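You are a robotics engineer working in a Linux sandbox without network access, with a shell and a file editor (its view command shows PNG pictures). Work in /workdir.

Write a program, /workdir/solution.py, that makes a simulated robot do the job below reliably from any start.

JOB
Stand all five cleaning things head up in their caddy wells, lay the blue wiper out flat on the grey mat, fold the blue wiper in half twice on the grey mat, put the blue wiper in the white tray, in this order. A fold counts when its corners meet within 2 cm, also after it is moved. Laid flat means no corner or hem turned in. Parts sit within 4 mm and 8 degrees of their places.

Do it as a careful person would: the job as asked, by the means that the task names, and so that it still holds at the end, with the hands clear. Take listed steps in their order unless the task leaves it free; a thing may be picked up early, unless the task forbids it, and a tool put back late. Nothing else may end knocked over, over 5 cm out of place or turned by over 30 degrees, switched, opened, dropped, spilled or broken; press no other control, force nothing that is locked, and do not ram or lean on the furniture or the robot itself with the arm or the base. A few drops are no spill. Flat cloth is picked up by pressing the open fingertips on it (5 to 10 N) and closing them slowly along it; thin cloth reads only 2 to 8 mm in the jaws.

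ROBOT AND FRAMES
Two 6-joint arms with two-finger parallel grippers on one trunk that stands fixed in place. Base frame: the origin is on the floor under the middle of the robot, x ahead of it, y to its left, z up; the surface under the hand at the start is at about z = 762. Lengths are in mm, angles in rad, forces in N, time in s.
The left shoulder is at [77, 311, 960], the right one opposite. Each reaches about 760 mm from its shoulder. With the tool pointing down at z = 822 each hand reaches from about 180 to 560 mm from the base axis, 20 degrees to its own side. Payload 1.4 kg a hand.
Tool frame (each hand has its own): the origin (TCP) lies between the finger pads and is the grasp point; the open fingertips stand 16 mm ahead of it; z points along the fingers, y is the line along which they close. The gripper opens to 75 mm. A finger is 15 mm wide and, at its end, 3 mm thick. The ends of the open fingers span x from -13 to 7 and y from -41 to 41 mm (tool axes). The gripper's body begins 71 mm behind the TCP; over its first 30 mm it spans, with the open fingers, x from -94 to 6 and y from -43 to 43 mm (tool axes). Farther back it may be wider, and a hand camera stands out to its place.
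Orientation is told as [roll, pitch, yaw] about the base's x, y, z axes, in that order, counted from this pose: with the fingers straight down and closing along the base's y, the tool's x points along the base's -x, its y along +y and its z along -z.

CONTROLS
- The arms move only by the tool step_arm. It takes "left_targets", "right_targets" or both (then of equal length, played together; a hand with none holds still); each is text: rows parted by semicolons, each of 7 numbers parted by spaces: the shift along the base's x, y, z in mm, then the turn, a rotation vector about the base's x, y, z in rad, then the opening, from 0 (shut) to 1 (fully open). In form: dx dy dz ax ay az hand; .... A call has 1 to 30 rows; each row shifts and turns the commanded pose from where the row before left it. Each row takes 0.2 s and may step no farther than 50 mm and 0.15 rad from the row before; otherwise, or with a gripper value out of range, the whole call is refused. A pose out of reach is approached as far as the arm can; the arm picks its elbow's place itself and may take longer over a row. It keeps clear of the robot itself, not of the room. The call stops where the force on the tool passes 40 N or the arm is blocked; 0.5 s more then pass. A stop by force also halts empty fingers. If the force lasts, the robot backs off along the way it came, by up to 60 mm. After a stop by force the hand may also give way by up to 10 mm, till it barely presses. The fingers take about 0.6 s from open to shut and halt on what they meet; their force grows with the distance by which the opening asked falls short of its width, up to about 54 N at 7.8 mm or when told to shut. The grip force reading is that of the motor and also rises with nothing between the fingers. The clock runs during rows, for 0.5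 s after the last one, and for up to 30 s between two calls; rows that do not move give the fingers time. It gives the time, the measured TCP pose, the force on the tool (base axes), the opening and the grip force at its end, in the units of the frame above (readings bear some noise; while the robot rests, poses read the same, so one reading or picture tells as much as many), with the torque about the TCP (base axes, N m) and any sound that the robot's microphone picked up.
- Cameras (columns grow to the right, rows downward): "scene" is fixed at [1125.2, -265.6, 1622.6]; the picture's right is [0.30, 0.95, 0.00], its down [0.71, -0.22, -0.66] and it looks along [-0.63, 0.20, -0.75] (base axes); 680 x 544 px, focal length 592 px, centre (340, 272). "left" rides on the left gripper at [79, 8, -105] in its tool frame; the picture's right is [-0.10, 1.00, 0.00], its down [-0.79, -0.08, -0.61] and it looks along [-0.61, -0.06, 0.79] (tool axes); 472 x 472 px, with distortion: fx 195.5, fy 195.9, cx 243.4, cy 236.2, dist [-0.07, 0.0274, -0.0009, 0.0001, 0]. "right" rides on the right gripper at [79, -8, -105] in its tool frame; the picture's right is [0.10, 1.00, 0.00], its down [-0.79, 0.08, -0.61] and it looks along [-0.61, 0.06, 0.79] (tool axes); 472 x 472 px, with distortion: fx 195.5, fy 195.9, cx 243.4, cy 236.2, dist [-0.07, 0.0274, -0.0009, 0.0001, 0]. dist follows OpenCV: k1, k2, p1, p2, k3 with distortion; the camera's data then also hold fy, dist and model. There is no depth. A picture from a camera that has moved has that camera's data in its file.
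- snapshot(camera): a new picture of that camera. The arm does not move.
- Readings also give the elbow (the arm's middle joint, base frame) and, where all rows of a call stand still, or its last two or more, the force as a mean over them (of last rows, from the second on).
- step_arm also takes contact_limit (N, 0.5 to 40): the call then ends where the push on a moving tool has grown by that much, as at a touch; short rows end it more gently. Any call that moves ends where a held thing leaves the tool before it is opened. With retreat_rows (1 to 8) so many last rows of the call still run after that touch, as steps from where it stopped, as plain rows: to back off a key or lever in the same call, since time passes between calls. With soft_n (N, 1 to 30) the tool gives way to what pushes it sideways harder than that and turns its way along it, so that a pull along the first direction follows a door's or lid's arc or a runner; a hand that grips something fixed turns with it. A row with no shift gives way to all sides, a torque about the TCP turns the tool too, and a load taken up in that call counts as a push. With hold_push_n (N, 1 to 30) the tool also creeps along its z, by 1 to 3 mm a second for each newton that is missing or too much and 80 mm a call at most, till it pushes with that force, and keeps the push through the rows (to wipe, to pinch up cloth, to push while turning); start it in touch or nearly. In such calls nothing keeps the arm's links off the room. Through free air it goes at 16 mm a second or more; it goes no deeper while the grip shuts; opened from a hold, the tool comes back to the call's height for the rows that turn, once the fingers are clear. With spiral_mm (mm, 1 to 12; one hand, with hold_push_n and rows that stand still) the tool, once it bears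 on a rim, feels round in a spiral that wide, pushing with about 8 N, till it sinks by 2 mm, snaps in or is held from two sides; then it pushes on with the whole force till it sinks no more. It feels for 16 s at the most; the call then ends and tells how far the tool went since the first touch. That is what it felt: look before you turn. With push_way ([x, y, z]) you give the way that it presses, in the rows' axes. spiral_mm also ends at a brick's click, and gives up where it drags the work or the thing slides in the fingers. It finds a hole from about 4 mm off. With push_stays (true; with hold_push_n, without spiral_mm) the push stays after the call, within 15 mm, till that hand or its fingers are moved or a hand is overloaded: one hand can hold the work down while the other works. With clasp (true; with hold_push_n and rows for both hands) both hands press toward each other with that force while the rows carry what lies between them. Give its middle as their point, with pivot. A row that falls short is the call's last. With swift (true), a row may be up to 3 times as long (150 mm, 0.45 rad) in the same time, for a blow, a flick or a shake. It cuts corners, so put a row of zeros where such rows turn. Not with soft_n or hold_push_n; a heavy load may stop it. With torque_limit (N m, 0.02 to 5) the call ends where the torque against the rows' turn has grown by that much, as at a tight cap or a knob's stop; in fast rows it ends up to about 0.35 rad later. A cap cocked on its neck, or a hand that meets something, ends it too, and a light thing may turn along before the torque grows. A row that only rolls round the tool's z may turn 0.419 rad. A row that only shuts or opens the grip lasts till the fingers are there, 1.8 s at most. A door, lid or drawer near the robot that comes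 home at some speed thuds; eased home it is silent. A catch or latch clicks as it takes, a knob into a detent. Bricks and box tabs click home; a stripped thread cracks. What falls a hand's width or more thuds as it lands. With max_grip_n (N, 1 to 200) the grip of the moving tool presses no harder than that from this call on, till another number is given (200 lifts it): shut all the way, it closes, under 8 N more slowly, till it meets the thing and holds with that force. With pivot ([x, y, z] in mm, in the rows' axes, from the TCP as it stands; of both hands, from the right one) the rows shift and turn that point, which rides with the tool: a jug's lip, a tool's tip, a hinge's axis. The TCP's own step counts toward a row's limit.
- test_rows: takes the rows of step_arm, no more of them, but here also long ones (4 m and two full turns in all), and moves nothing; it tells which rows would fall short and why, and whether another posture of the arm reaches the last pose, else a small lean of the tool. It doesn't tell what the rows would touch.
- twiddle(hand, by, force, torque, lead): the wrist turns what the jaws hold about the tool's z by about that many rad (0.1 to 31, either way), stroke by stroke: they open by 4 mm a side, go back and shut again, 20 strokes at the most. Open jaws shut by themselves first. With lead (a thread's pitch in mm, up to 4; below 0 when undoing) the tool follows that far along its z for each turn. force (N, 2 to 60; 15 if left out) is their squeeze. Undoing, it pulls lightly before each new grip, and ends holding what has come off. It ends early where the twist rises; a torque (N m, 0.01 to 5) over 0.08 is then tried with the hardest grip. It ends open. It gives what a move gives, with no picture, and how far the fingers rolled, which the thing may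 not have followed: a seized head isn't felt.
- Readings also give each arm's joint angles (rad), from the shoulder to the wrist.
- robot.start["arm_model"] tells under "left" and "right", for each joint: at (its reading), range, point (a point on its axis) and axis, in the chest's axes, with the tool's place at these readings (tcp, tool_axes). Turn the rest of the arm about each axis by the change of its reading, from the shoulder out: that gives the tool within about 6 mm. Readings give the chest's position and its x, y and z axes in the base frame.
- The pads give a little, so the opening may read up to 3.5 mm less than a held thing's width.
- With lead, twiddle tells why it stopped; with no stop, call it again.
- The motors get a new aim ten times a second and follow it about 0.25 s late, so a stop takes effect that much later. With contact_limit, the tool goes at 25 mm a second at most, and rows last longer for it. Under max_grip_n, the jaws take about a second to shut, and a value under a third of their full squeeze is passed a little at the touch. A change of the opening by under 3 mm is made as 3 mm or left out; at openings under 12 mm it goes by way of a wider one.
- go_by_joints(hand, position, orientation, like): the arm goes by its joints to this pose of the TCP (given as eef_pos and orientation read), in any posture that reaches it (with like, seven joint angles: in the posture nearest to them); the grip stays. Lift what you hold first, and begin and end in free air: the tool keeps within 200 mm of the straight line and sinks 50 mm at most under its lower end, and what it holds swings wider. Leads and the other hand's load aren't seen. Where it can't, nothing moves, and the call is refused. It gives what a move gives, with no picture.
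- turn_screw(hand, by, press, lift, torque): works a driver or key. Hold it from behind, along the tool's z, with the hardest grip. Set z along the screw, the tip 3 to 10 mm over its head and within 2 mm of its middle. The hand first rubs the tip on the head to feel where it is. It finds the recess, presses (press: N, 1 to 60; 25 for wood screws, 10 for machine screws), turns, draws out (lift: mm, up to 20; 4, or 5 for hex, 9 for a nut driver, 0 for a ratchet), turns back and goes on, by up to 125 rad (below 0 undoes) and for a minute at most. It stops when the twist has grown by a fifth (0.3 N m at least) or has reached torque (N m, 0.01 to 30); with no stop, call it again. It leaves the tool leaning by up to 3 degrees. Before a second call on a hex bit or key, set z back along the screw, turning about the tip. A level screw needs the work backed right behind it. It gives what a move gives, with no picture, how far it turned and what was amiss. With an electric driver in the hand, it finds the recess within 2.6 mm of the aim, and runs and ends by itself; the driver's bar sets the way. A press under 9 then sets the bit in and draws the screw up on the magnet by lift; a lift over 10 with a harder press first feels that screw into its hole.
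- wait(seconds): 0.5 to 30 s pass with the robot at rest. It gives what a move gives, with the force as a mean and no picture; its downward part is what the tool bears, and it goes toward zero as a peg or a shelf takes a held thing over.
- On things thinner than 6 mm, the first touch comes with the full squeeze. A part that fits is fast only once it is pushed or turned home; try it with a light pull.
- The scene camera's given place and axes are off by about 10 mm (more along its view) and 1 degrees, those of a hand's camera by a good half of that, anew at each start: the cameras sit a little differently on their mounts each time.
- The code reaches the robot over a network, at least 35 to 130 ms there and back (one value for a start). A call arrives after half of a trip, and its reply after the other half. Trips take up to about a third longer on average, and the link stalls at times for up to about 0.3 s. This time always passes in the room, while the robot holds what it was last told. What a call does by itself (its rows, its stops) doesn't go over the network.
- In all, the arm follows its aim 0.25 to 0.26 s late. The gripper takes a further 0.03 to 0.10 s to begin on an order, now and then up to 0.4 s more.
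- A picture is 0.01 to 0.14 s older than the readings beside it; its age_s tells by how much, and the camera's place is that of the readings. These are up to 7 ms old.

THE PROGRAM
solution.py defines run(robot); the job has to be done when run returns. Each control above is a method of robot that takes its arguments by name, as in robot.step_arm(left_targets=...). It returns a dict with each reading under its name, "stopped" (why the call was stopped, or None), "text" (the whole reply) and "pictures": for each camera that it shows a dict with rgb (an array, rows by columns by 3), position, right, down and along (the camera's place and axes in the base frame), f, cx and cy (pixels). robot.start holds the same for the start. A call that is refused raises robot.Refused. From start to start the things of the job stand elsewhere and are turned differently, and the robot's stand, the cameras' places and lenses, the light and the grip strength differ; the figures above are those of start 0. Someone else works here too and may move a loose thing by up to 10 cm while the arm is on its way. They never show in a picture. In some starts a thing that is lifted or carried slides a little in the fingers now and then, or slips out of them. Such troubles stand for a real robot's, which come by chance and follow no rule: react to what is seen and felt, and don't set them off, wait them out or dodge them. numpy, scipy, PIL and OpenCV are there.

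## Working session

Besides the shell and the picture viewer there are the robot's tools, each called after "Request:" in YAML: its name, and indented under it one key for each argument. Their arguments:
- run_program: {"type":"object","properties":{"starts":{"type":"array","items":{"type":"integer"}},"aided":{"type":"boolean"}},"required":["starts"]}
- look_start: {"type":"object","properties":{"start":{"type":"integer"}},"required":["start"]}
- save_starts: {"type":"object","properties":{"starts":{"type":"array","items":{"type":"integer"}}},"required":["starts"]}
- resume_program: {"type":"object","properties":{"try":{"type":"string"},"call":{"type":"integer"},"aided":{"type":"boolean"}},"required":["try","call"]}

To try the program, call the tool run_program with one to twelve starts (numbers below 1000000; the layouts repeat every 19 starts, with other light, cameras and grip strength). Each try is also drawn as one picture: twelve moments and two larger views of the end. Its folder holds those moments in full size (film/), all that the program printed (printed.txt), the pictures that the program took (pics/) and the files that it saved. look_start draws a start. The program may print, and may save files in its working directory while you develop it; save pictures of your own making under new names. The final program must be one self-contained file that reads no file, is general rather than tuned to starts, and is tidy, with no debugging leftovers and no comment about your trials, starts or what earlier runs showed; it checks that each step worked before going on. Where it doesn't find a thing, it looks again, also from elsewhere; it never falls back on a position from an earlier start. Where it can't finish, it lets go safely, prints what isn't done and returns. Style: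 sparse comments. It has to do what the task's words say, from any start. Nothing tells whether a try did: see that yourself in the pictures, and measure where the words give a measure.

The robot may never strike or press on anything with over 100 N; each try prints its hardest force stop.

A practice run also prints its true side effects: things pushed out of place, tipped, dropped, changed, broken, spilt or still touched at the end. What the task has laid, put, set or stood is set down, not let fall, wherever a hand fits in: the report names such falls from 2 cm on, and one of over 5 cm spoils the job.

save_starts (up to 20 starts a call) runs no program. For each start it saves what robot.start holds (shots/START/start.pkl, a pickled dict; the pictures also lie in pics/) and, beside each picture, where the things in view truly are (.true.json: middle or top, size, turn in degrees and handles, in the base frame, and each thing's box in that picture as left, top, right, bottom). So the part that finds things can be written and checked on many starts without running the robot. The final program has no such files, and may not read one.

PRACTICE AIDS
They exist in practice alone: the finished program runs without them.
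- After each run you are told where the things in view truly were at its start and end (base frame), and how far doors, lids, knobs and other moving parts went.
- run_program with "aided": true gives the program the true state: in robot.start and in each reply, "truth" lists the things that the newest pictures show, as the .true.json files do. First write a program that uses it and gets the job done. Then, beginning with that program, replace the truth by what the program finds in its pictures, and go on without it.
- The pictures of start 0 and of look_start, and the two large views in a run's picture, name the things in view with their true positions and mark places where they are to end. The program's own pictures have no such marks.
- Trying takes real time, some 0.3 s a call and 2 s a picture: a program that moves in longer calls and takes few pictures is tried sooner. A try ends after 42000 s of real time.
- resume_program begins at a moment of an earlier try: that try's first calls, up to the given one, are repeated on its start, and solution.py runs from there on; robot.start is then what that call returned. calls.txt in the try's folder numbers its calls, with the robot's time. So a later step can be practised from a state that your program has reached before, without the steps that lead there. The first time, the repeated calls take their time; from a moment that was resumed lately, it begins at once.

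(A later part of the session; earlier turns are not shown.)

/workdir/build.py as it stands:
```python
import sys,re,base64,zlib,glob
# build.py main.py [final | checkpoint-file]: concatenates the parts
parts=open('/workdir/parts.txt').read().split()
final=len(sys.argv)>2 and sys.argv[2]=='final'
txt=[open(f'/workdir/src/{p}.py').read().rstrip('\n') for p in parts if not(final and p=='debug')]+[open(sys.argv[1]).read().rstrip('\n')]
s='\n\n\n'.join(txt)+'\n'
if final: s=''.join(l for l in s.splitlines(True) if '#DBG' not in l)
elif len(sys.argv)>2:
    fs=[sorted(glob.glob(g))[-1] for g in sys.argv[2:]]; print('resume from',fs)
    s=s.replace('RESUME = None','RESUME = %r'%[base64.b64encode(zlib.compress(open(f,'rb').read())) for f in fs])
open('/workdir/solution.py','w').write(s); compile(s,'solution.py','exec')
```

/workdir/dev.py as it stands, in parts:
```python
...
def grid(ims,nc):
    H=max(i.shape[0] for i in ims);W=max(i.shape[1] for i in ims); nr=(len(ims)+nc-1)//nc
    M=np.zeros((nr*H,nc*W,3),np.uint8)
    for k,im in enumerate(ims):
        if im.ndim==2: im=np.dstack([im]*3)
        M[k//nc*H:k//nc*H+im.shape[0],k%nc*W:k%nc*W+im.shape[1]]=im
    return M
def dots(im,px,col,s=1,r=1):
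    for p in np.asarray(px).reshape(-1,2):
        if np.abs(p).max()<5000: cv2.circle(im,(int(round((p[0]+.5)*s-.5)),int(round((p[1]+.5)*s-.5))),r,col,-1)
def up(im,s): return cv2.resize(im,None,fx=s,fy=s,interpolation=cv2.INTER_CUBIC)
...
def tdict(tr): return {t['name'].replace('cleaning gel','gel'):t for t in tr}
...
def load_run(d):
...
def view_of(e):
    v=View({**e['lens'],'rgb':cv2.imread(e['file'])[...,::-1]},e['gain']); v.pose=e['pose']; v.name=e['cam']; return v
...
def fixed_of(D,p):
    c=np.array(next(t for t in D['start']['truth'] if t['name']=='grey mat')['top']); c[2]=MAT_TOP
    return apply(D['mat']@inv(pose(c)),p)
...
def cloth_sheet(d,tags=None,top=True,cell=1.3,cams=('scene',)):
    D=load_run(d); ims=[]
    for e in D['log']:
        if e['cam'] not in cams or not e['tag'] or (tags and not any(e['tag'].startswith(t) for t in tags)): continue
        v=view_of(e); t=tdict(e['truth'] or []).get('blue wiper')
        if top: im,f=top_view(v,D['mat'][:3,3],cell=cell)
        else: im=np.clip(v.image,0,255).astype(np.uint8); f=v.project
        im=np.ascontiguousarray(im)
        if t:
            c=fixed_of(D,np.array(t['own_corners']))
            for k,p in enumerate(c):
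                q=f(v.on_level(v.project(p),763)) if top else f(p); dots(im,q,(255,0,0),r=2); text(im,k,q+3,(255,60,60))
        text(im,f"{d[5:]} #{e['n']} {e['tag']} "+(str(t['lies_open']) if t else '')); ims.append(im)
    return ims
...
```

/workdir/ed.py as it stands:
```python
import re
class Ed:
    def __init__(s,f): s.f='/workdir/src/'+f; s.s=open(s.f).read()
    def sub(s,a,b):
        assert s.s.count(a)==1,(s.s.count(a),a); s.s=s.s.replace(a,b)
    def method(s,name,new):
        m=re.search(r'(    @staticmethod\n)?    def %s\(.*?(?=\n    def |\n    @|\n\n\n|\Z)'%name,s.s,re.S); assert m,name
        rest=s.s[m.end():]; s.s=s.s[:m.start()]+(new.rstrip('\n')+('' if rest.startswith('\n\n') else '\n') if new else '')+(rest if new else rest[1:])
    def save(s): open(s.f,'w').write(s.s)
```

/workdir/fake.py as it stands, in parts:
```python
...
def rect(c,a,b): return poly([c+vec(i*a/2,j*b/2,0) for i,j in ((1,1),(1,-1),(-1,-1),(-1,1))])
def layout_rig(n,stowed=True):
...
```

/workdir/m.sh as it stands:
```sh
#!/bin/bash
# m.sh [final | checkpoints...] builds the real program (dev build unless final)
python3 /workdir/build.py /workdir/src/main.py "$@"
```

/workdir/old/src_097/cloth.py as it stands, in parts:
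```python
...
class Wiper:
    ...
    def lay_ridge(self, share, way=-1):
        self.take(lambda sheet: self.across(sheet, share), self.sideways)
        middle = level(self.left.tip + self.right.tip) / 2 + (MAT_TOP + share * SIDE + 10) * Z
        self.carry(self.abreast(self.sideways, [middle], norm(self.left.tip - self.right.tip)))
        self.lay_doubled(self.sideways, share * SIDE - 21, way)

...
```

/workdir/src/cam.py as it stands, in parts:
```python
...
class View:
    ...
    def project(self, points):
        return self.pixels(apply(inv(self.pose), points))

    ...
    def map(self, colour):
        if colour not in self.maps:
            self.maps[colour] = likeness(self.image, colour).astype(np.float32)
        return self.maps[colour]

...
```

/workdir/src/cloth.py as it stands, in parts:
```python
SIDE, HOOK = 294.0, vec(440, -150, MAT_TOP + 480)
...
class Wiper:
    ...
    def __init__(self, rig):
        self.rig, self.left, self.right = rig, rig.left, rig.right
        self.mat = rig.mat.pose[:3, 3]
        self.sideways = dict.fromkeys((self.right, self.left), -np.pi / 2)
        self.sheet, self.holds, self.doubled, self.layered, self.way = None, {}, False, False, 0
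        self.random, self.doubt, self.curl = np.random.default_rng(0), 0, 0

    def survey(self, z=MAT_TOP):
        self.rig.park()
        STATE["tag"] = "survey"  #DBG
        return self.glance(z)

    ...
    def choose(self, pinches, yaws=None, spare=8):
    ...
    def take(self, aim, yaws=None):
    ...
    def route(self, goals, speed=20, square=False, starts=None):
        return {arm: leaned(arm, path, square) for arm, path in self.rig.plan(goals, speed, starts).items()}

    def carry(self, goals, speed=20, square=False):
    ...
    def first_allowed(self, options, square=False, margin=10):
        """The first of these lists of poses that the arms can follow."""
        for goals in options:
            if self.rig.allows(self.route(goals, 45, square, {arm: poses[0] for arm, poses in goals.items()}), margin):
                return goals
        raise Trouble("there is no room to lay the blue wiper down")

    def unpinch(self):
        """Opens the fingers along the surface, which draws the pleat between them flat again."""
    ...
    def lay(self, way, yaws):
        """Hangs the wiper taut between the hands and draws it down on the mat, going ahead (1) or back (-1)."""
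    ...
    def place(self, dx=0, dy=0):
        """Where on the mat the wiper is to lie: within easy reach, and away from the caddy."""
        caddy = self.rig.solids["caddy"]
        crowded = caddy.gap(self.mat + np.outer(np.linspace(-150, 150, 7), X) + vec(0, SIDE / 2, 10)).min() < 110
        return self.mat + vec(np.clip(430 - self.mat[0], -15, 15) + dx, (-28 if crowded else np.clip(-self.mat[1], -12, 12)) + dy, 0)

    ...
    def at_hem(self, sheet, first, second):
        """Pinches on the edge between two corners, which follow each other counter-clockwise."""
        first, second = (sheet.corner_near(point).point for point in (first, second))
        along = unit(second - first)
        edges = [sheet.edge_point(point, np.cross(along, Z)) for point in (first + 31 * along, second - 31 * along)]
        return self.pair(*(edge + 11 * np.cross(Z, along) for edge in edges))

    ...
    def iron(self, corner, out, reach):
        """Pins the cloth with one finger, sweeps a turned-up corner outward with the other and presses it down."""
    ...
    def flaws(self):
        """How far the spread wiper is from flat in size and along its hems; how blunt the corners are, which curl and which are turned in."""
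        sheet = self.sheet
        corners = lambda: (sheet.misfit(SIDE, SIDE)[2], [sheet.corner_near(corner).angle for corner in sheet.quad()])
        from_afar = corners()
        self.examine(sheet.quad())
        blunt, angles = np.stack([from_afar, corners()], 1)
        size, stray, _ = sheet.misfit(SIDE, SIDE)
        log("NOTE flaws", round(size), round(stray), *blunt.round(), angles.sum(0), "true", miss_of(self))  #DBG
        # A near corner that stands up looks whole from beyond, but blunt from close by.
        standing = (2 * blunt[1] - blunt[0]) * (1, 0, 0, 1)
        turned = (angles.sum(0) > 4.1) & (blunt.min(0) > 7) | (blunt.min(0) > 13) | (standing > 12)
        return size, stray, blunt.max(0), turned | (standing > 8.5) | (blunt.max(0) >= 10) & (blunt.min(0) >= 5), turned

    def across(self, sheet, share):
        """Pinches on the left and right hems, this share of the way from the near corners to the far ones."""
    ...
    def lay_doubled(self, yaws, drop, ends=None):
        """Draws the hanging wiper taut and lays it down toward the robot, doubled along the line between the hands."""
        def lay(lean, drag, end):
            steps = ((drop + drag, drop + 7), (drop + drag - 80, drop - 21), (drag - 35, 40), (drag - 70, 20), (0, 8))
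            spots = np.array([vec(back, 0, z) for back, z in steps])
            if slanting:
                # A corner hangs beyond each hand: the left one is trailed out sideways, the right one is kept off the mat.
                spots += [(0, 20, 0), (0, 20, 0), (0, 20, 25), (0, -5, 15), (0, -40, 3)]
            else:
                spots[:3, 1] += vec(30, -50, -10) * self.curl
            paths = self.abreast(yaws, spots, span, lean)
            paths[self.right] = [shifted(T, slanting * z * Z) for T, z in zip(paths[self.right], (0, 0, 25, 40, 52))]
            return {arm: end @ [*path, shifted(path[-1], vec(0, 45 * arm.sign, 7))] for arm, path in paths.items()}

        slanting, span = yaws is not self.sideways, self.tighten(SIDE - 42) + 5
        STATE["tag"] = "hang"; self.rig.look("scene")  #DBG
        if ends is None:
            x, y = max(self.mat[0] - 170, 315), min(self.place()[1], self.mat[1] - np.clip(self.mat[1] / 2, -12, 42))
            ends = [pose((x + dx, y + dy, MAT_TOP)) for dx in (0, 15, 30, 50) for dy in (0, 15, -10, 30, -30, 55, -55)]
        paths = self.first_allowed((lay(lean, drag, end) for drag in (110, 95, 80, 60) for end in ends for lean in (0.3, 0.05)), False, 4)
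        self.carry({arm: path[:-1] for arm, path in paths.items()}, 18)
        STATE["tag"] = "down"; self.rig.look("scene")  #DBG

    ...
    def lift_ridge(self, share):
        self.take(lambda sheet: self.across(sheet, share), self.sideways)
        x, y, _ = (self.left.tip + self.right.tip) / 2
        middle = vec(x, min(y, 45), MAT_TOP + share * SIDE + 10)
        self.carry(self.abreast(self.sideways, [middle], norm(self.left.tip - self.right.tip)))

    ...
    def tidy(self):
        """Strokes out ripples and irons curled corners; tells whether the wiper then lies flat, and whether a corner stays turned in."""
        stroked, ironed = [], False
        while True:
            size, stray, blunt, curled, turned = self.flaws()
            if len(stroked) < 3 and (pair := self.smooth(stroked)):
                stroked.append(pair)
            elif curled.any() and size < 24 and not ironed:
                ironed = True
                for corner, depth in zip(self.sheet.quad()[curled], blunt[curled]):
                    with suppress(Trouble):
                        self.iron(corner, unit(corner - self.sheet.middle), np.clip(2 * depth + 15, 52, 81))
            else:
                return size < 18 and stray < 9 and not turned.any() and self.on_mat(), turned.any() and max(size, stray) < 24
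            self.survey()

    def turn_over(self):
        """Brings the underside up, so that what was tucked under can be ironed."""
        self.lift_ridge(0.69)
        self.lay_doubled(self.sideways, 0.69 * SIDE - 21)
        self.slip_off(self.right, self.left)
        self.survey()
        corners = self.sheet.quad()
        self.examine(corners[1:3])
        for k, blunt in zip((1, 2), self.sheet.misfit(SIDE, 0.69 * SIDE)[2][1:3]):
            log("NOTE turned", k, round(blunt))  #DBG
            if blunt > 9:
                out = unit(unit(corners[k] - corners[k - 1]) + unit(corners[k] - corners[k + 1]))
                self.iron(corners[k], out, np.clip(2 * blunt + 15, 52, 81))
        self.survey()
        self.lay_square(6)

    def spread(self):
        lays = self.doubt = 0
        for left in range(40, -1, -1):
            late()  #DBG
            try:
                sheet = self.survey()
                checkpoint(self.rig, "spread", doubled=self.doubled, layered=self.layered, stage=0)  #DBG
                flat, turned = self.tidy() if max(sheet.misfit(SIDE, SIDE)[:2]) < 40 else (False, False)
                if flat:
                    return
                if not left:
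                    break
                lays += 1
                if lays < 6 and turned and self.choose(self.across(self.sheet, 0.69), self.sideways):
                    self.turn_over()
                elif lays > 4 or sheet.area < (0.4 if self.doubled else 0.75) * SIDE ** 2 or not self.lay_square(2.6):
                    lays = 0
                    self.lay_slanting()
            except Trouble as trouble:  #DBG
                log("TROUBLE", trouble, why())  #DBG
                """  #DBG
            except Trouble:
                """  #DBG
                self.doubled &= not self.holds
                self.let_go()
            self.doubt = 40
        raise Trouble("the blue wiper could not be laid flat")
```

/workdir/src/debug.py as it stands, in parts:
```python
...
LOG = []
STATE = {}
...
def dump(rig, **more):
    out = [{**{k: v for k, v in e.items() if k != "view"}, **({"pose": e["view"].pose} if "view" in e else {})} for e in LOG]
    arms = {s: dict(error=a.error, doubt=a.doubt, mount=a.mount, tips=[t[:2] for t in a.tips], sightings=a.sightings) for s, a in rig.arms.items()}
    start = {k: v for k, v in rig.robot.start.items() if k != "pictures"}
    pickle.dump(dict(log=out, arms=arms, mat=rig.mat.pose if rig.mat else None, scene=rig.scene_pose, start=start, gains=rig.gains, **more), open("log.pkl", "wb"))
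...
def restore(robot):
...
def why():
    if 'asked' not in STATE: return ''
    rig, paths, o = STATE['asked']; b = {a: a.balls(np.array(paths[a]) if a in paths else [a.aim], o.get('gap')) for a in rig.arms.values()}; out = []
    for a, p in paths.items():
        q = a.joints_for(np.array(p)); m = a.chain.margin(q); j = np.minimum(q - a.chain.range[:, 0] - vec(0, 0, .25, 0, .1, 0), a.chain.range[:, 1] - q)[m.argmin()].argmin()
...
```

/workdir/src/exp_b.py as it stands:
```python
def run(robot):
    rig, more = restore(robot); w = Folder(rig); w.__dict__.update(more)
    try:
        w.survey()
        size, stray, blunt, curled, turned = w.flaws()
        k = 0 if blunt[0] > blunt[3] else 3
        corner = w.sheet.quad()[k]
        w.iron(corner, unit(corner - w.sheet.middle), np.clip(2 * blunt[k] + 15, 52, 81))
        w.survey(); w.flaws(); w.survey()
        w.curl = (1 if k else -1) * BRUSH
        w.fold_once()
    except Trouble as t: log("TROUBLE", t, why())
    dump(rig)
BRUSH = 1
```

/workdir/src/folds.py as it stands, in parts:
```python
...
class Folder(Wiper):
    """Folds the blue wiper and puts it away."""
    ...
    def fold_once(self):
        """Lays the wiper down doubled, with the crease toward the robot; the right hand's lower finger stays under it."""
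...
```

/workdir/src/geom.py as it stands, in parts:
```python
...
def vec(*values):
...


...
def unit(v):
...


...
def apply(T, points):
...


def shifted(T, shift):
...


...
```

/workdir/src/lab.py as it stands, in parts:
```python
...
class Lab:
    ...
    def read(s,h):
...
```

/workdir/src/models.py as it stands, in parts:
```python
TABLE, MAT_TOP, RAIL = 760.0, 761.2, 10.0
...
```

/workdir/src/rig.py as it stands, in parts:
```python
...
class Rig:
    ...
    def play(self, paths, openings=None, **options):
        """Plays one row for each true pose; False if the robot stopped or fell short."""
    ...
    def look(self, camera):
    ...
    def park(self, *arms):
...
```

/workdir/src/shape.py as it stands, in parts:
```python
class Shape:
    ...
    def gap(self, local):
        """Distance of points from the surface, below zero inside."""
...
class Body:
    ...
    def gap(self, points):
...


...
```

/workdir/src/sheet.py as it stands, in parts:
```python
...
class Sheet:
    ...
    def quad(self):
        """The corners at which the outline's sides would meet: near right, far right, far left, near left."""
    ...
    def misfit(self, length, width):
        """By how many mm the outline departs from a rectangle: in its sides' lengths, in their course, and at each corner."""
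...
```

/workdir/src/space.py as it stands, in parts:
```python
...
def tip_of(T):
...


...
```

```bash
cd /workdir
cat > t_16.py <<'EOF'
# what becomes of standing corners
import re,glob,numpy as np
num=lambda s:np.array([float(x) for x in re.findall(r'-?[\d.]+',s)])
for d in sorted(glob.glob('runs/1[012][1-9]_start*/dbg.txt')):
    prev=None; ops=[]; last=None
    for l in open(d):
        m=re.match(r'\[\d+ #(\d+)\] SURVEY open (\S+) area (\S+) .* D (\[.*?\]) z (\[.*?\])',l)
        if m and float(m[3])>0.9:
            D=num(m[4]); z=num(m[5]); M=np.zeros((4,4)); M[np.triu_indices(4,1)]=D; M+=M.T
            lack=np.array([min(294-M[k,(k+1)%4],294-M[k,k-1]) for k in range(4)])
            if prev is not None and ops:
                for k in np.flatnonzero(prev[1]>=9):
                    if set(ops)-{'iron','smooth'}: print(d[5:-8].replace('start',''),'#%s'%prev[0],'c',k,'z%d l%d'%(prev[1][k],prev[2][k]),ops,'-> z%d l%d'%(z[k],lack[k]))
            prev=(m[1],z,lack); ops=[]
        elif 'ironed' in l: ops.append('iron')
        elif 'NOTE smooth' in l: ops.append('smooth')
        elif 'CHOICE hem' in l: ops.append('hem'+re.search(r'hem \[(.*?)\]',l)[1].replace(' ',''))
        elif 'CHOICE drag' in l: ops.append('HANG')
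        elif 'NOTE turned 1' in l: ops.append('over')
        elif 'PAIRS 1' in l: ops.append('F1:'+' '.join('%d'%x for x in num(re.search(r'PAIRS 1 (\[.*?\])',l)[1])))
EOF
python3 t_16.py | sed "s/'//g" | cut -c1-130
```

```text
107_63 #670 c 0 z11 l4 [over, hem10] -> z2 l1
107_63 #670 c 1 z9 l4 [over, hem10] -> z2 l1
107_63 #670 c 3 z9 l7 [over, hem10] -> z2 l3
121_100 #628 c 2 z9 l4 [over, hem01] -> z2 l2
121_101 #497 c 3 z9 l8 [F1:8 4, HANG, HANG, hem01] -> z12 l15
121_103 #413 c 3 z11 l2 [F1:16 4, HANG, hem32] -> z10 l3
121_105 #302 c 0 z13 l8 [F1:6 11, HANG, hem32] -> z5 l3
121_111 #610 c 3 z12 l6 [HANG, hem12] -> z2 l8
121_113 #514 c 1 z21 l28 [hem23] -> z19 l26
122_100 #406 c 3 z20 l1 [F1:4 42, HANG, hem12] -> z19 l27
122_115 #403 c 1 z13 l3 [F1:4 9, HANG, hem03] -> z2 l0
122_115 #760 c 1 z9 l6 [hem23] -> z9 l8
122_127 #592 c 2 z19 l7 [F1:23 9, HANG, hem30] -> z2 l2
122_127 #592 c 3 z12 l7 [F1:23 9, HANG, hem30] -> z2 l15
122_131 #526 c 1 z11 l2 [F1:23 3, HANG, hem30] -> z12 l4Traceback (most recent call last):
  File "/workdir/t_16.py", line 20, in <module>
    elif 'PAIRS 1' in l: ops.append('F1:'+' '.join('%d'%x for x in num(re.search(r'PAIRS 1 (\[.*?\])',l)[1])))
                                                                       ~~~~~~~~~~~~~~~~~~~~~~~~~~~~~~~~~^^^
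TypeError: 'NoneType' object is not subscriptable
```

```bash
cd /workdir && cat > /tmp/e.py <<'EOF'
from ed import Ed
e=Ed('cloth.py')
e.sub("""            else:
                spots[:3, 1] += vec(30, -50, -10) * self.curl
""","")
e.sub("""            return {arm: end @ [*path, shifted""","""            if self.curl and not slanting:
                paths[self.curl] = [shifted(T, late * vec(30, -6 * late * self.curl.sign, 45)) for T, late in zip(paths[self.curl], (1, 1, 1, 0.5, 0))]
            return {arm: end @ [*path, shifted""")
e.sub("np.random.default_rng(0), 0, 0","np.random.default_rng(0), 0, None")
e.sub("""        self.carry({arm: path[:-1] for arm, path in paths.items()}, 18)
""","""        if STATE.get("film"):  #DBG
            full = self.route({arm: path[:-1] for arm, path in paths.items()}, 18); n = len(full[self.left]); STATE["tag"] = "film"  #DBG
            for a, b in zip([0, *range(n - 13, n, 2)], [*range(n - 13, n, 2), n]): self.rig.play({arm: p[a:b] for arm, p in full.items()}); self.rig.look("left")  #DBG
            return  #DBG
        self.carry({arm: path[:-1] for arm, path in paths.items()}, 18)
""")
e.save()
e=Ed('exp_b.py')
e.sub("w.curl = (1 if k else -1) * BRUSH","w.curl = w.left if k else w.right; STATE['film'] = FILM")
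e.sub("BRUSH = 1","FILM = 1")
e.save()
EOF
PYTHONPATH=. python3 /tmp/e.py; python3 build.py src/exp_b.py runs/127_start138/cp_0373_spread.pkl
```

```text
resume from ['runs/127_start138/cp_0373_spread.pkl']
```

Request:
resume_program:
  try: "127_start138"
  call: 373
  aided: true

```text
start 138: the program ran to its end; ended at 777 s after 69 calls; force stops 0; side effects: esd wiper is still touched; picture: runs/131_start138/film.png
truly, at the start (base frame, mm): cleaning caddy middle [617.0, 362.0, 778.0], turned 118.0 degrees; alcohol dispenser middle [532.0, 199.0, 808.0], turned 84.0 degrees; swab tube middle [348.0, 454.0, 803.0], turned -98.0 degrees; flux pen middle [434.0, 408.0, 767.0], turned 12.0 degrees; board brush middle [386.0, 325.0, 776.0], turned 0.0 degrees; cleaning gel bottle middle [488.0, 324.0, 804.0], turned 19.0 degrees; blue wiper middle [406.0, -305.0, 781.0], its own corners [[349.0, -243.0, 763.0], [373.0, -376.0, 776.0], [420.0, -378.0, 782.0], [451.0, -212.0, 761.0]], 26% lying open; grey mat top [505.0, 0.0, 762.0], turned -90.0 degrees; wiper tray top [650.0, -325.0, 764.0], turned -90.0 degrees
truly, at the end (base frame, mm): cleaning caddy middle [614.0, 362.0, 778.0], turned 118.0 degrees; alcohol dispenser middle [648.0, 295.0, 812.0], turned 142.0 degrees; swab tube middle [624.0, 341.0, 809.0], turned -86.0 degrees; flux pen middle [607.0, 375.0, 826.0], turned -35.0 degrees; board brush middle [592.0, 405.0, 830.0], turned 118.0 degrees; cleaning gel bottle middle [573.0, 438.0, 810.0], turned 91.0 degrees; blue wiper middle [417.0, 12.0, 766.0], its own corners [[476.0, 161.0, 767.0], [453.0, 121.0, 763.0], [496.0, -126.0, 763.0], [496.0, -124.0, 767.0]], 50% lying open; grey mat top [505.0, 0.0, 762.0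], turned -90.0 degrees; wiper tray top [650.0, -325.0, 764.0], turned -90.0 degrees; white tray middle [650.0, -325.0, 772.0], turned -90.0 degrees
```

```bash
cd /workdir && cat > fv.py <<'EOF'
# fv.py run : touchdown film from the left hand
exec(open('dev.py').read())
D=load_run('runs/'+sys.argv[1].replace('_','_start')); ims=[]
for e in D['log']:
    if e['tag']!='film': continue
    v=view_of(e); t=tdict(e['truth'] or []).get('blue wiper'); im=np.clip(v.image*1.3,0,255).astype(np.uint8)
    if t:
        c=fixed_of(D,np.array(t['own_corners'])); L=tip_of(e['tools']['left']); R=tip_of(e['tools']['right'])
        print(e['n'],'L',(L-MAT_TOP*Z).round(),'R',(R-MAT_TOP*Z).round(),(c-MAT_TOP*Z).round().astype(int).tolist())
        for k,p in enumerate(v.project(c)): dots(im,p,[(255,0,0),(0,255,0),(255,255,0),(255,0,255)][k],r=1)
    ims.append(up(im[60:300,120:360],1.3))
save('a',grid(ims,4))
EOF
python3 fv.py 131_138
```

```text
421 L [481. 152. 111.] R [ 475. -101.   69.] [[489, 174, 2], [486, 129, 2], [568, -87, 2], [579, -76, 5]]
423 L [465. 150.  99.] R [ 458. -104.   56.] [[494, 176, 3], [486, 130, 3], [560, -92, 2], [571, -83, 5]]
425 L [448. 149.  85.] R [ 442. -106.   43.] [[502, 177, 2], [486, 132, 2], [551, -99, 2], [560, -91, 6]]
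427 L [430. 147.  71.] R [ 426. -107.   34.] [[506, 175, 3], [485, 133, 2], [544, -104, 2], [550, -99, 5]]
429 L [405. 147.  52.] R [ 409. -110.   24.] [[509, 170, 5], [484, 130, 2], [532, -111, 2], [536, -107, 5]]
431 L [380. 146.  33.] R [ 390. -112.   15.] [[508, 162, 3], [477, 124, 2], [516, -118, 2], [518, -116, 5]]
433 L [353. 145.  17.] R [ 370. -114.    9.] [[487, 161, 2], [460, 123, 2], [500, -121, 2], [500, -119, 6]]
435 L [342. 143.  12.] R [ 361. -115.    6.] [[474, 164, 5], [451, 124, 2], [490, -123, 2], [490, -121, 6]]
```

View /workdir/v/a.png

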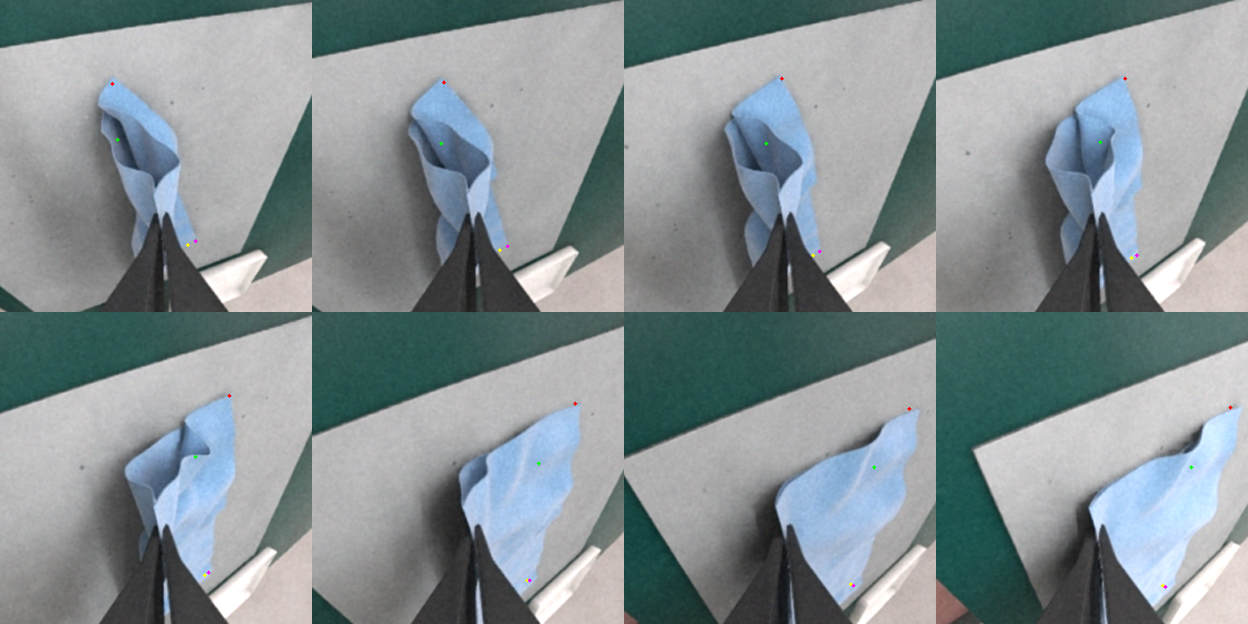

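```bash
cd /workdir && sed -i 's/zip(\[0, \*range(n - 13, n, 2)\], \[\*range(n - 13, n, 2), n\])/zip([0, *(cuts := [1, *range(n - 23, n - 12)])], [*cuts, n])/' src/cloth.py && python3 build.py src/exp_b.py runs/127_start138/cp_0373_spread.pkl
```

```text
resume from ['runs/127_start138/cp_0373_spread.pkl']
```

Request:
resume_program:
  try: "127_start138"
  call: 373
  aided: true

```text
start 138: the program ran to its end; ended at 781 s after 79 calls; force stops 0; side effects: esd wiper is still touched; picture: runs/132_start138/film.png
truly, at the start (base frame, mm): cleaning caddy middle [617.0, 362.0, 778.0], turned 118.0 degrees; alcohol dispenser middle [532.0, 199.0, 808.0], turned 84.0 degrees; swab tube middle [348.0, 454.0, 803.0], turned -98.0 degrees; flux pen middle [434.0, 408.0, 767.0], turned 12.0 degrees; board brush middle [386.0, 325.0, 776.0], turned 0.0 degrees; cleaning gel bottle middle [488.0, 324.0, 804.0], turned 19.0 degrees; blue wiper middle [406.0, -305.0, 781.0], its own corners [[349.0, -243.0, 763.0], [373.0, -376.0, 776.0], [420.0, -378.0, 782.0], [451.0, -212.0, 761.0]], 26% lying open; grey mat top [505.0, 0.0, 762.0], turned -90.0 degrees; wiper tray top [650.0, -325.0, 764.0], turned -90.0 degrees
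truly, at the end (base frame, mm): cleaning caddy middle [614.0, 362.0, 778.0], turned 118.0 degrees; alcohol dispenser middle [648.0, 295.0, 812.0], turned 142.0 degrees; swab tube middle [624.0, 341.0, 809.0], turned -86.0 degrees; flux pen middle [607.0, 375.0, 826.0], turned -35.0 degrees; board brush middle [592.0, 405.0, 830.0], turned 118.0 degrees; cleaning gel bottle middle [573.0, 438.0, 810.0], turned 91.0 degrees; blue wiper middle [419.0, 12.0, 766.0], its own corners [[479.0, 160.0, 767.0], [456.0, 115.0, 763.0], [498.0, -126.0, 763.0], [497.0, -123.0, 767.0]], 50% lying open; grey mat top [505.0, 0.0, 762.0], turned -90.0 degrees; wiper tray top [650.0, -325.0, 764.0], turned -90.0 degrees; white tray middle [650.0, -325.0, 772.0], turned -90.0 degrees
```

```bash
cd /workdir; sed -i 's/up(im\[60:300,120:360\],1.3)/up(im[80:280,150:330],1.15)/; s/grid(ims,4)/grid(ims[:12],6)/' fv.py; python3 fv.py 132_138
```

```text
421 L [507. 133. 159.] R [ 504. -128.  157.] [[537, 142, 37], [491, 128, 36], [494, -130, 27], [515, -120, 25]]
423 L [597. 161. 173.] R [595. -91. 132.] [[626, 183, 46], [568, 154, 49], [584, -82, 3], [597, -79, 5]]
425 L [584. 162. 164.] R [579. -92. 124.] [[616, 185, 42], [554, 168, 44], [590, -81, 2], [606, -72, 2]]
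427 L [567. 162. 159.] R [562. -92. 118.] [[587, 189, 37], [528, 161, 41], [590, -81, 2], [601, -72, 2]]
429 L [553. 159. 153.] R [547. -94. 112.] [[580, 185, 32], [524, 161, 33], [589, -81, 2], [600, -72, 2]]
431 L [537. 157. 150.] R [531. -96. 107.] [[555, 186, 28], [501, 154, 30], [579, -82, 2], [590, -73, 2]]
433 L [521. 157. 143.] R [516. -97. 102.] [[550, 182, 23], [495, 159, 22], [568, -86, 2], [579, -77, 3]]
435 L [513. 156. 137.] R [508. -98.  95.] [[526, 184, 16], [478, 151, 16], [568, -86, 2], [579, -77, 4]]
437 L [506. 155. 131.] R [ 500. -100.   89.] [[525, 181, 12], [480, 147, 9], [568, -86, 2], [579, -77, 5]]
439 L [497. 154. 125.] R [ 492. -100.   83.] [[505, 181, 7], [480, 140, 2], [568, -85, 2], [579, -77, 5]]
441 L [489. 154. 118.] R [ 484. -102.   76.] [[490, 176, 2], [481, 132, 2], [568, -86, 2], [579, -77, 6]]
443 L [480. 153. 111.] R [ 475. -101.   70.] [[490, 176, 2], [483, 129, 2], [568, -86, 2], [578, -77, 6]]
445 L [344. 144.  13.] R [ 361. -116.    6.] [[476, 163, 6], [453, 119, 2], [492, -123, 2], [492, -121, 6]]
```

View /workdir/v/a.png

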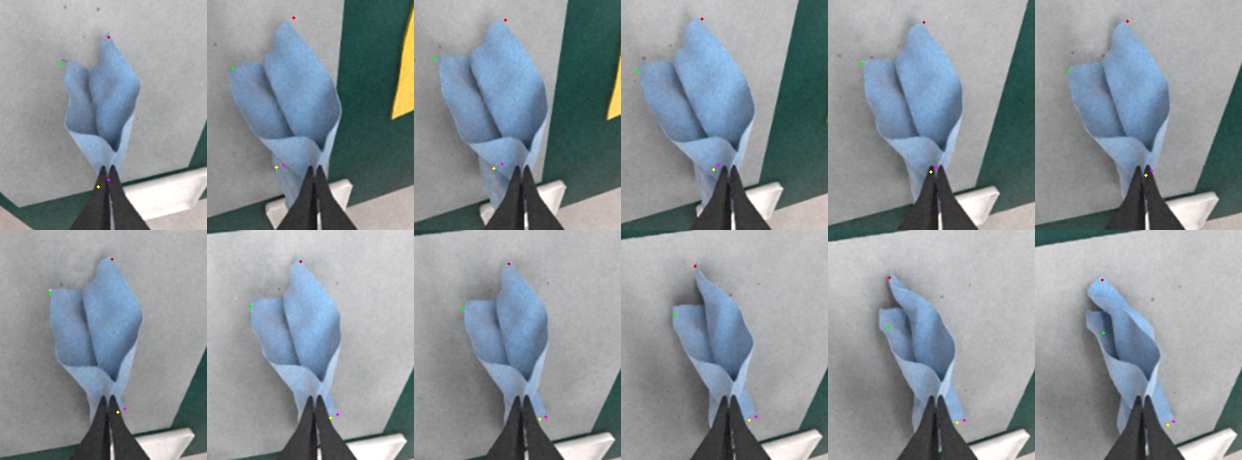

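```bash
cd /workdir
cat > /tmp/e.py <<'EOF'
from ed import Ed
e=Ed('cloth.py')
e.sub("""            if self.curl and not slanting:
                paths[self.curl] = [shifted(T, late * vec(30, -6 * late * self.curl.sign, 45)) for T, late in zip(paths[self.curl], (1, 1, 1, 0.5, 0))]
""","")
e.sub("""(0, -5, 15), (0, -40, 3)]
""","""(0, -5, 15), (0, -40, 3)]
            else:
                spots[:, 1] += vec(40, -40, -50, -28, 0) * self.curl
""")
e.sub("np.random.default_rng(0), 0, None","np.random.default_rng(0), 0, 0")
e.save()
e=Ed('exp_b.py')
e.sub("w.curl = w.left if k else w.right","w.curl = 1 if k else -1")
e.sub("FILM = 1","FILM = 0")
e.save()
EOF
PYTHONPATH=. python3 /tmp/e.py; python3 build.py src/exp_b.py runs/127_start138/cp_0373_spread.pkl; ls runs/121_start99 runs/122_start100 | grep 'cp_03'
```

```text
resume from ['runs/127_start138/cp_0373_spread.pkl']
cp_0330_spread.pkl
cp_0337_spread.pkl
cp_0366_spread.pkl
```

Request:
resume_program:
  try: "127_start138"
  call: 373
  aided: true

```text
start 138: the program ran to its end; ended at 769 s after 56 calls; force stops 0; side effects: esd wiper is still touched; picture: runs/133_start138/film.png
truly, at the start (base frame, mm): cleaning caddy middle [617.0, 362.0, 778.0], turned 118.0 degrees; alcohol dispenser middle [532.0, 199.0, 808.0], turned 84.0 degrees; swab tube middle [348.0, 454.0, 803.0], turned -98.0 degrees; flux pen middle [434.0, 408.0, 767.0], turned 12.0 degrees; board brush middle [386.0, 325.0, 776.0], turned 0.0 degrees; cleaning gel bottle middle [488.0, 324.0, 804.0], turned 19.0 degrees; blue wiper middle [406.0, -305.0, 781.0], its own corners [[349.0, -243.0, 763.0], [373.0, -376.0, 776.0], [420.0, -378.0, 782.0], [451.0, -212.0, 761.0]], 26% lying open; grey mat top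 [505.0, 0.0, 762.0], turned -90.0 degrees; wiper tray top [650.0, -325.0, 764.0], turned -90.0 degrees
truly, at the end (base frame, mm): cleaning caddy middle [614.0, 362.0, 778.0], turned 118.0 degrees; alcohol dispenser middle [648.0, 295.0, 812.0], turned 142.0 degrees; swab tube middle [624.0, 341.0, 809.0], turned -86.0 degrees; flux pen middle [607.0, 375.0, 826.0], turned -35.0 degrees; board brush middle [592.0, 405.0, 830.0], turned 118.0 degrees; cleaning gel bottle middle [573.0, 438.0, 810.0], turned 91.0 degrees; blue wiper middle [419.0, 9.0, 765.0], its own corners [[482.0, 158.0, 769.0], [486.0, 147.0, 763.0], [482.0, -143.0, 763.0], [499.0, -121.0, 767.0]], 51% lying open; grey mat top [505.0, 0.0, 762.0], turned -90.0 degrees; wiper tray top [650.0, -325.0, 764.0], turned -90.0 degrees; white tray middle [650.0, -325.0, 772.0], turned -90.0 degrees
```

```bash
cd /workdir
cat fake.py | head -50; cat tf.sh; cat t_f.py 2>/dev/null | head -50
```

```text
exec(open('dev.py').read())
class Fake:
    """kinematic stand-in"""
    class Refused(Exception): pass
    def __init__(s,start):
        s.start=start; s.n=0; s.truth=None; s.t=0; s.state={k:v for k,v in start.items() if k.startswith(('left','right'))}
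        s.T={a:pose(start[a+'_eef_pos'],Rotation.from_euler('xyz',start[a+'_orientation']).as_matrix()@TOOL_DOWN) for a in SIDES}; s.gap={a:75 for a in SIDES}; s.taut=None
    def reply(s):
        s.n+=1; r=dict(s.state,stopped=None,t=s.t)
        T=dict(s.T)
        if max(s.gap.values())<3 and s.taut:
            d=T['left'][:3,3]-T['right'][:3,3]; e=max(0,norm(d)-s.taut)*unit(d)/2; T={'left':shifted(T['left'],-e),'right':shifted(T['right'],e)}
        for a in SIDES:
            r[a+'_eef_pos']=T[a][:3,3]; r[a+'_orientation']=Rotation.from_matrix(T[a][:3,:3]@TOOL_DOWN).as_euler('xyz'); r[a+'_finger_gap']=s.gap[a]
        return r
    def step_arm(s,**k):
        for a in SIDES:
            if a+'_targets' in k:
                rows=[np.array(r.split(),float) for r in k[a+'_targets'].split(';')]
                for r in rows:
                    assert norm(r[:3])<=50 and norm(r[3:6])<=0.15 and 0<=r[6]<=1
                    s.T[a]=nudged(s.T[a],r[:6]); s.gap[a]=max(2,75*r[6])
        s.t+=0.2*len(rows)+0.5; return s.reply()
    def wait(s,seconds): return s.reply()
    def snapshot(s,camera):
        p=s.start['pictures'][camera]; return dict(pictures={camera:{**p,'rgb':np.zeros((8,8,3),np.uint8)}})
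def log(*a): print(*a)
def record(*a): pass
def checkpoint(*a,**k): pass
def judge(*a): pass
def report(*a): pass
def fake_rig(cp):
    D=pickle.load(open(cp,'rb')); f=Fake(D['start']); rig=Rig(f); rig.mat,rig.scene_pose,rig.gains=Body(MAT,D['mat']),D['scene'],D['gains']
    rig.solids={n:Body({**SHAPES,'caddy':CADDY,'tray':TRAY,'rest':REST}[n],T) for n,T in D['solids'].items()}
    for s,a in rig.arms.items(): a.__dict__.update(D['arms'][s]); f.T[s]=a.command
    rig.note(f.reply()); return rig,D
def logged_sheet(run,n):
    return Sheet(view_of(next(e for e in load_run(run)['log'] if e['n']==n)))
Sheet.refine=lambda *a:None
Rig.learn=lambda *a:None
def poly(pts):
    S=Sheet.__new__(Sheet); S.z=MAT_TOP
    m=np.zeros(S.GRID.shape[:2],np.uint8); cv2.fillPoly(m,[np.int32((np.array(pts)[:,:2]-S.GRID[0,0,:2])[:,::-1]/S.CELL)],1); S.blue=np.float32(m); S.trace(); return S
def rect(c,a,b): return poly([c+vec(i*a/2,j*b/2,0) for i,j in ((1,1),(1,-1),(-1,-1),(-1,1))])
def layout_rig(n,stowed=True):
    start=pickle.load(open(f'shots/{n}/start.pkl','rb')); T={}
    for f in glob.glob(f'shots/{n}/pics/*.true.json'): T.update(tdict(json.load(open(f))['things']))
    f=Fake(start); rig=Rig(f); rig.note(f.reply()); rig.T=T
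    rig.mat=Body(MAT,pose(vec(*T['grey mat']['top'][:2],MAT_TOP))); t=T['wiper tray']
    rig.solids['tray']=Body(TRAY,pose(vec(*t['top'][:2],TABLE),rot(np.radians(t['yaw'])*Z)))
./m.sh >/dev/null; (python3 t_f.py 0 1 2 3 4 5 6 7 8 > /tmp/a.txt 2>&1 & python3 t_f.py 9 10 11 12 13 14 15 16 17 18 > /tmp/b.txt 2>&1; wait); cat /tmp/a.txt /tmp/b.txt | sed 's/np.float64//g'
exec(open('fake.py').read())
import time
msgs=[]
def log(*a): msgs.append(' '.join(map(str,a)))
LOG.append({})
def pairs(*a): pass
def trace(*a): pass
def rr(c,a,b,t): return poly([c+rot(t*Z)@vec(i*a/2,j*b/2,0) for i,j in ((1,1),(1,-1),(-1,-1),(-1,1))])
def locate_tray(rig): return rig.solids['tray'].pose
for n in map(int,sys.argv[1:]):
    rig=layout_rig(n); w=Folder(rig); rig.park(); msgs.clear(); rig.robot.taut=262; R=rig.right; t0=time.process_time(); out=[]
    play=rig.play; worst=[200,'']
    def pl(paths,*a,**k):
        c=rig.clearance({a:np.array(p) for a,p in paths.items()}).min() if len({len(p) for p in paths.values()})==1 else 200
        if c<worst[0]: worst[:]=round(c),st
        return play(paths,*a,**k)
    rig.play=pl
    def setg(f):
        def g(z): w.sheet=f(); return w.sheet
        w.glance=g
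    try:
        w.sheet=rect(w.place(),294,294); st='one'
        tn=lambda: bearing(R.pose[:3,2])-.45; setg(lambda: rr(level(R.tip-33*R.pose[:3,1])+rot(tn()*Z)@vec(-19+75,-21+147,0),150,294,tn()))
        w.fold_once(); rig.robot.taut=None; T=tn(); Q=rot(T*Z); out.append((round(T,2),w.sheet.quad()[0][0].round(),(w.sheet.middle-w.mat)[1].round()))
        st='two'; c=[w.sheet.middle]
        def g():
            if R.tip[2]<900 and R in w.holds: c[0]=level(R.tip)+Q@vec(-13,122,0); return rr(c[0],150,294,T)
            return rr(c[0]+75*Q@Y,150,144,T)
        setg(g); w.fold_again(); out.append([m[5:32] for m in msgs if 'NOTE pin' in m or 'course' in m])
        st='tray'; f=rig.robot.reply
        def rep(): r=f(); r['right_finger_gap']=max(8,r['right_finger_gap']); return r
        rig.robot.reply=rep
        setg(lambda: rect(level(R.tip)+40*Y,147,144) if R.tip[2]<900 and R in w.holds else rect(rig.solids['tray'].pose[:3,3],147,147))
        w.put_away()
        print(n,'ok',w.mat[:2],out,[m[-18:] for m in msgs if 'over rim' in m],worst,round(time.process_time()-t0))
    except Trouble as t: print(n,st,w.mat[:2],out,t,why())
```

```bash
cd /workdir && cat > /tmp/e.py <<'EOF'
from ed import Ed
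import re
e=Ed('cloth.py')
e.s=re.sub(r'        if STATE.get\("film"\):.*?return  #DBG\n','',e.s,flags=re.S)
e.sub("""            else:
                spots[:, 1] += vec(40, -40, -50, -28, 0) * self.curl
""","""            spots[0, 1] += aside
""")
e.sub("def lay(lean, drag, end):","def lay(lean, drag, end, aside):")
e.sub("""        slanting, span = yaws""","""        def hangs_free(drag, end, aside):
            edge = apply(end, np.array([(drop + drag - back, aside + np.sign(aside) * (SIDE / 2 - back), 20) for back in (0, 30)]))
            return not aside or min(solid.gap(edge).min() for solid in self.rig.solids.values()) > 3

        slanting, span = yaws""")
e.sub("""        paths = self.first_allowed((lay(lean, drag, end) for drag in (110, 95, 80, 60) for end in ends for lean in (0.3, 0.05)), False, 4)
""","""        # A curled near corner would be tucked under, unless the hem comes down moving away from that side.
        asides = [self.curl * aside for aside in (80, 60, 40) if self.curl and not slanting] + [0]
        ways = ((drag, end, aside) for aside in asides for drag in (110, 95, 80, 60) for end in ends)
        paths = self.first_allowed((lay(lean, *way) for way in ways if hangs_free(*way) for lean in (0.3, 0.05)), False, 4)
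        log("NOTE brush", self.curl, (tip_of(paths[self.right][0]) - tip_of(paths[self.right][4])).round())  #DBG
""")
e.sub("""        turned = (angles.sum(0) > 4.1) & (blunt.min(0) > 7) | (blunt.min(0) > 13) | (standing > 12)
        return size, stray, blunt.max(0), turned | (standing > 8.5) | (blunt.max(0) >= 10) & (blunt.min(0) >= 5), turned
""","""        turned = (angles.sum(0) > 4.1) & (blunt.min(0) > 7) | (blunt.min(0) > 13) | (standing > 30)
        if standing.max() > 7:
            self.curl = np.sign(standing[3] - standing[0])
        return size, stray, blunt.max(0), turned | (standing > 8.5) | (blunt.max(0) >= 10) & (blunt.min(0) >= 5), turned
""")
e.sub("stroked, ironed = [], False","stroked, ironed, self.curl = [], False, 0")
e.save()
EOF
PYTHONPATH=. python3 /tmp/e.py; cat > t_b.py <<'EOF'
exec(open('fake.py').read())
import time
msgs=[]
def log(*a): msgs.append(' '.join(map(str,a)))
LOG.append({})
def pairs(*a): pass
def trace(*a): pass
class Stop(Exception): pass
def stop(*a): raise Stop
for n in map(int,sys.argv[1:]):
    out=[]; t0=time.process_time()
    for curl in (1,-1):
        rig=layout_rig(n); w=Folder(rig); rig.park(); msgs.clear(); rig.robot.taut=256; w.slip_off=stop; w.curl=curl
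        w.sheet=rect(w.place(),294,294)
        try: w.fold_once()
        except Stop: out.append([m[11:] for m in msgs if 'brush' in m][0])
        except Trouble as t: out.append(str(t))
    able=[[int(bool(w.choose(w.across(rect(w.place()+d,294,294),s),w.sideways,sp))) for d in (0*X,15*X,15*Y)] for s in (0.69,0.64) for sp in (8,3)]
    print(n,w.mat[:2],out,able,round(time.process_time()-t0))
EOF
(python3 t_b.py 0 1 2 3 4 5 6 7 8 > /tmp/a.txt 2>&1 & python3 t_b.py 9 10 11 12 13 14 15 16 17 18 > /tmp/b.txt 2>&1; wait); cat /tmp/a.txt /tmp/b.txt | tr -d "',"
```

```text
0 [455. -50.] [1 [215. 125. 125.] -1 [247. -32. 125.]] [[1 1 1] [1 1 1] [1 1 1] [1 1 1]] 5
1 [ 455. -100.] [1 [227. 103. 125.] -1 [243. -56. 125.]] [[1 0 1] [1 0 1] [1 1 1] [1 1 1]] 5
2 [405. -50.] [1 [227. 103. 125.] -1 [247. -32. 125.]] [[1 1 1] [1 1 1] [1 1 1] [1 1 1]] 5
3 [405.  50.] [1 [227. 103. 125.] -1 [243. -56. 125.]] [[1 1 1] [1 1 1] [1 1 1] [1 1 1]] 5
4 [505.  50.] [1 [236.  80. 125.] -1 [243. -56. 125.]] [[1 1 1] [1 1 1] [1 1 1] [1 1 1]] 5
5 [505.   0.] [1 [227. 103. 125.] -1 [243. -56. 125.]] [[1 1 1] [1 1 1] [1 1 1] [1 1 1]] 5
6 [405.   0.] [1 [215. 125. 125.] -1 [243. -56. 125.]] [[1 1 1] [1 1 1] [1 1 1] [1 1 1]] 5
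7 [405. 100.] [1 [215. 125. 125.] -1 [247. -32. 125.]] [[1 1 1] [1 1 1] [1 1 1] [1 1 1]] 5
8 [455.  50.] [1 [227. 103. 125.] -1 [243. -56. 125.]] [[1 1 1] [1 1 1] [1 1 1] [1 1 1]] 5
9 [455. 100.] [1 [227. 103. 125.] -1 [243. -56. 125.]] [[1 1 1] [1 1 1] [1 1 1] [1 1 1]] 5
10 [455.   0.] [1 [227. 103. 125.] -1 [243. -56. 125.]] [[1 1 1] [1 1 1] [1 1 1] [1 1 1]] 5
11 [405.   0.] [1 [227. 103. 125.] -1 [243. -56. 125.]] [[1 1 1] [1 1 1] [1 1 1] [1 1 1]] 5
12 [405.  50.] [1 [236.  60. 125.] -1 [243. -56. 125.]] [[1 1 1] [1 1 1] [1 1 1] [1 1 1]] 5
13 [505.   0.] [1 [227. 103. 125.] -1 [243. -56. 125.]] [[1 1 1] [1 1 1] [1 1 1] [1 1 1]] 5
14 [405.  50.] [1 [197. 100. 125.] -1 [243. -56. 125.]] [[1 1 1] [1 1 1] [1 1 1] [1 1 1]] 6
15 [455.  50.] [1 [227. 103. 125.] -1 [243. -56. 125.]] [[1 1 1] [1 1 1] [1 1 1] [1 1 1]] 5
16 [ 505. -100.] [1 [227. 103. 125.] -1 [243. -56. 125.]] [[1 1 1] [1 1 1] [1 1 1] [1 1 1]] 4
17 [405. -50.] [1 [227. 103. 125.] -1 [243. -56. 125.]] [[1 1 1] [1 1 1] [1 1 1] [1 1 1]] 4
18 [ 455. -100.] [1 [236.  80. 125.] -1 [243. -56. 125.]] [[0 0 0] [0 0 1] [1 0 1] [1 0 1]] 4
```

```bash
cd /workdir && cat > /tmp/e.py <<'EOF'
from ed import Ed
e=Ed('cloth.py')
e.sub("def turn_over(self):","def turn_over(self, share):")
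e.sub("self.lift_ridge(0.69)","self.lift_ridge(share)")
e.sub("0.69 * SIDE - 21","share * SIDE - 21")
e.sub("misfit(SIDE, 0.69 * SIDE)","misfit(SIDE, share * SIDE)")
e.sub("""                if lays < 6 and turned and self.choose(self.across(self.sheet, 0.69), self.sideways):
                    self.turn_over()
""","""                shares = [share for share in (0.69, 0.64, 0.57) if turned and self.choose(self.across(self.sheet, share), self.sideways)]
                if lays < 6 and shares:
                    self.turn_over(shares[0])
""")
e.sub("if len(stroked) < 3 and (pair","if len(stroked) < 3 and blunt.max() < 27 and (pair")
e.sub("turned.any() and max(size, stray) < 24","turned.any() and size < 24 and stray < 30")
e.save()
EOF
PYTHONPATH=. python3 /tmp/e.py; cat > src/exp_b.py <<'EOF'
def run(robot):
    rig, more = restore(robot); w = Folder(rig); w.__dict__.update(more)
    try:
        w.survey()
        size, stray, blunt, curled, turned = w.flaws()
        k = 0 if blunt[0] > blunt[3] else 3
        corner = w.sheet.quad()[k]; arm = w.left if k else w.right
        w.iron(corner, unit(corner - w.sheet.middle), np.clip(2 * blunt[k] + 15, 52, 81))
        w.survey(); w.flaws(); q = w.sheet.quad()
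        w.take(lambda sheet: {arm: w.at_hem(sheet, q[3], q[0])[arm]}, {arm: 0.0}); w.unpinch()
        w.survey(); w.flaws(); q = w.sheet.quad(); yaws = {w.right: 0.0, w.left: 0.0}
        w.take(lambda sheet: w.at_hem(sheet, q[3], q[0]), yaws); w.lay(-1, yaws); w.unpinch()
        w.survey(); w.flaws()
    except Trouble as t: log("TROUBLE", t, why())
    dump(rig)
EOF
python3 build.py src/exp_b.py runs/127_start138/cp_0373_spread.pkl
```

```text
resume from ['runs/127_start138/cp_0373_spread.pkl']
```

Request:
resume_program:
  try: "127_start138"
  call: 373
  aided: true

```text
start 138: the program ran to its end; ended at 797 s after 84 calls; force stops 0; side effects: none; picture: runs/134_start138/film.png
truly, at the start (base frame, mm): cleaning caddy middle [617.0, 362.0, 778.0], turned 118.0 degrees; alcohol dispenser middle [532.0, 199.0, 808.0], turned 84.0 degrees; swab tube middle [348.0, 454.0, 803.0], turned -98.0 degrees; flux pen middle [434.0, 408.0, 767.0], turned 12.0 degrees; board brush middle [386.0, 325.0, 776.0], turned 0.0 degrees; cleaning gel bottle middle [488.0, 324.0, 804.0], turned 19.0 degrees; blue wiper middle [406.0, -305.0, 781.0], its own corners [[349.0, -243.0, 763.0], [373.0, -376.0, 776.0], [420.0, -378.0, 782.0], [451.0, -212.0, 761.0]], 26% lying open; grey mat top [505.0, 0.0, 762.0], turned -90.0 degrees; wiper tray top [650.0, -325.0, 764.0], turned -90.0 degrees
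truly, at the end (base frame, mm): cleaning caddy middle [614.0, 362.0, 778.0], turned 118.0 degrees; alcohol dispenser middle [648.0, 295.0, 812.0], turned 142.0 degrees; swab tube middle [624.0, 341.0, 809.0], turned -86.0 degrees; flux pen middle [607.0, 375.0, 826.0], turned -35.0 degrees; board brush middle [592.0, 405.0, 830.0], turned 118.0 degrees; cleaning gel bottle middle [573.0, 438.0, 810.0], turned 91.0 degrees; blue wiper middle [479.0, 30.0, 765.0], its own corners [[621.0, 177.0, 764.0], [384.0, 143.0, 778.0], [348.0, -60.0, 763.0], [622.0, -112.0, 765.0]], 89% lying open; grey mat top [505.0, 0.0, 762.0], turned -90.0 degrees; wiper tray top [650.0, -325.0, 764.0], turned -90.0 degrees; white tray middle [650.0, -325.0, 772.0], turned -90.0 degrees
```

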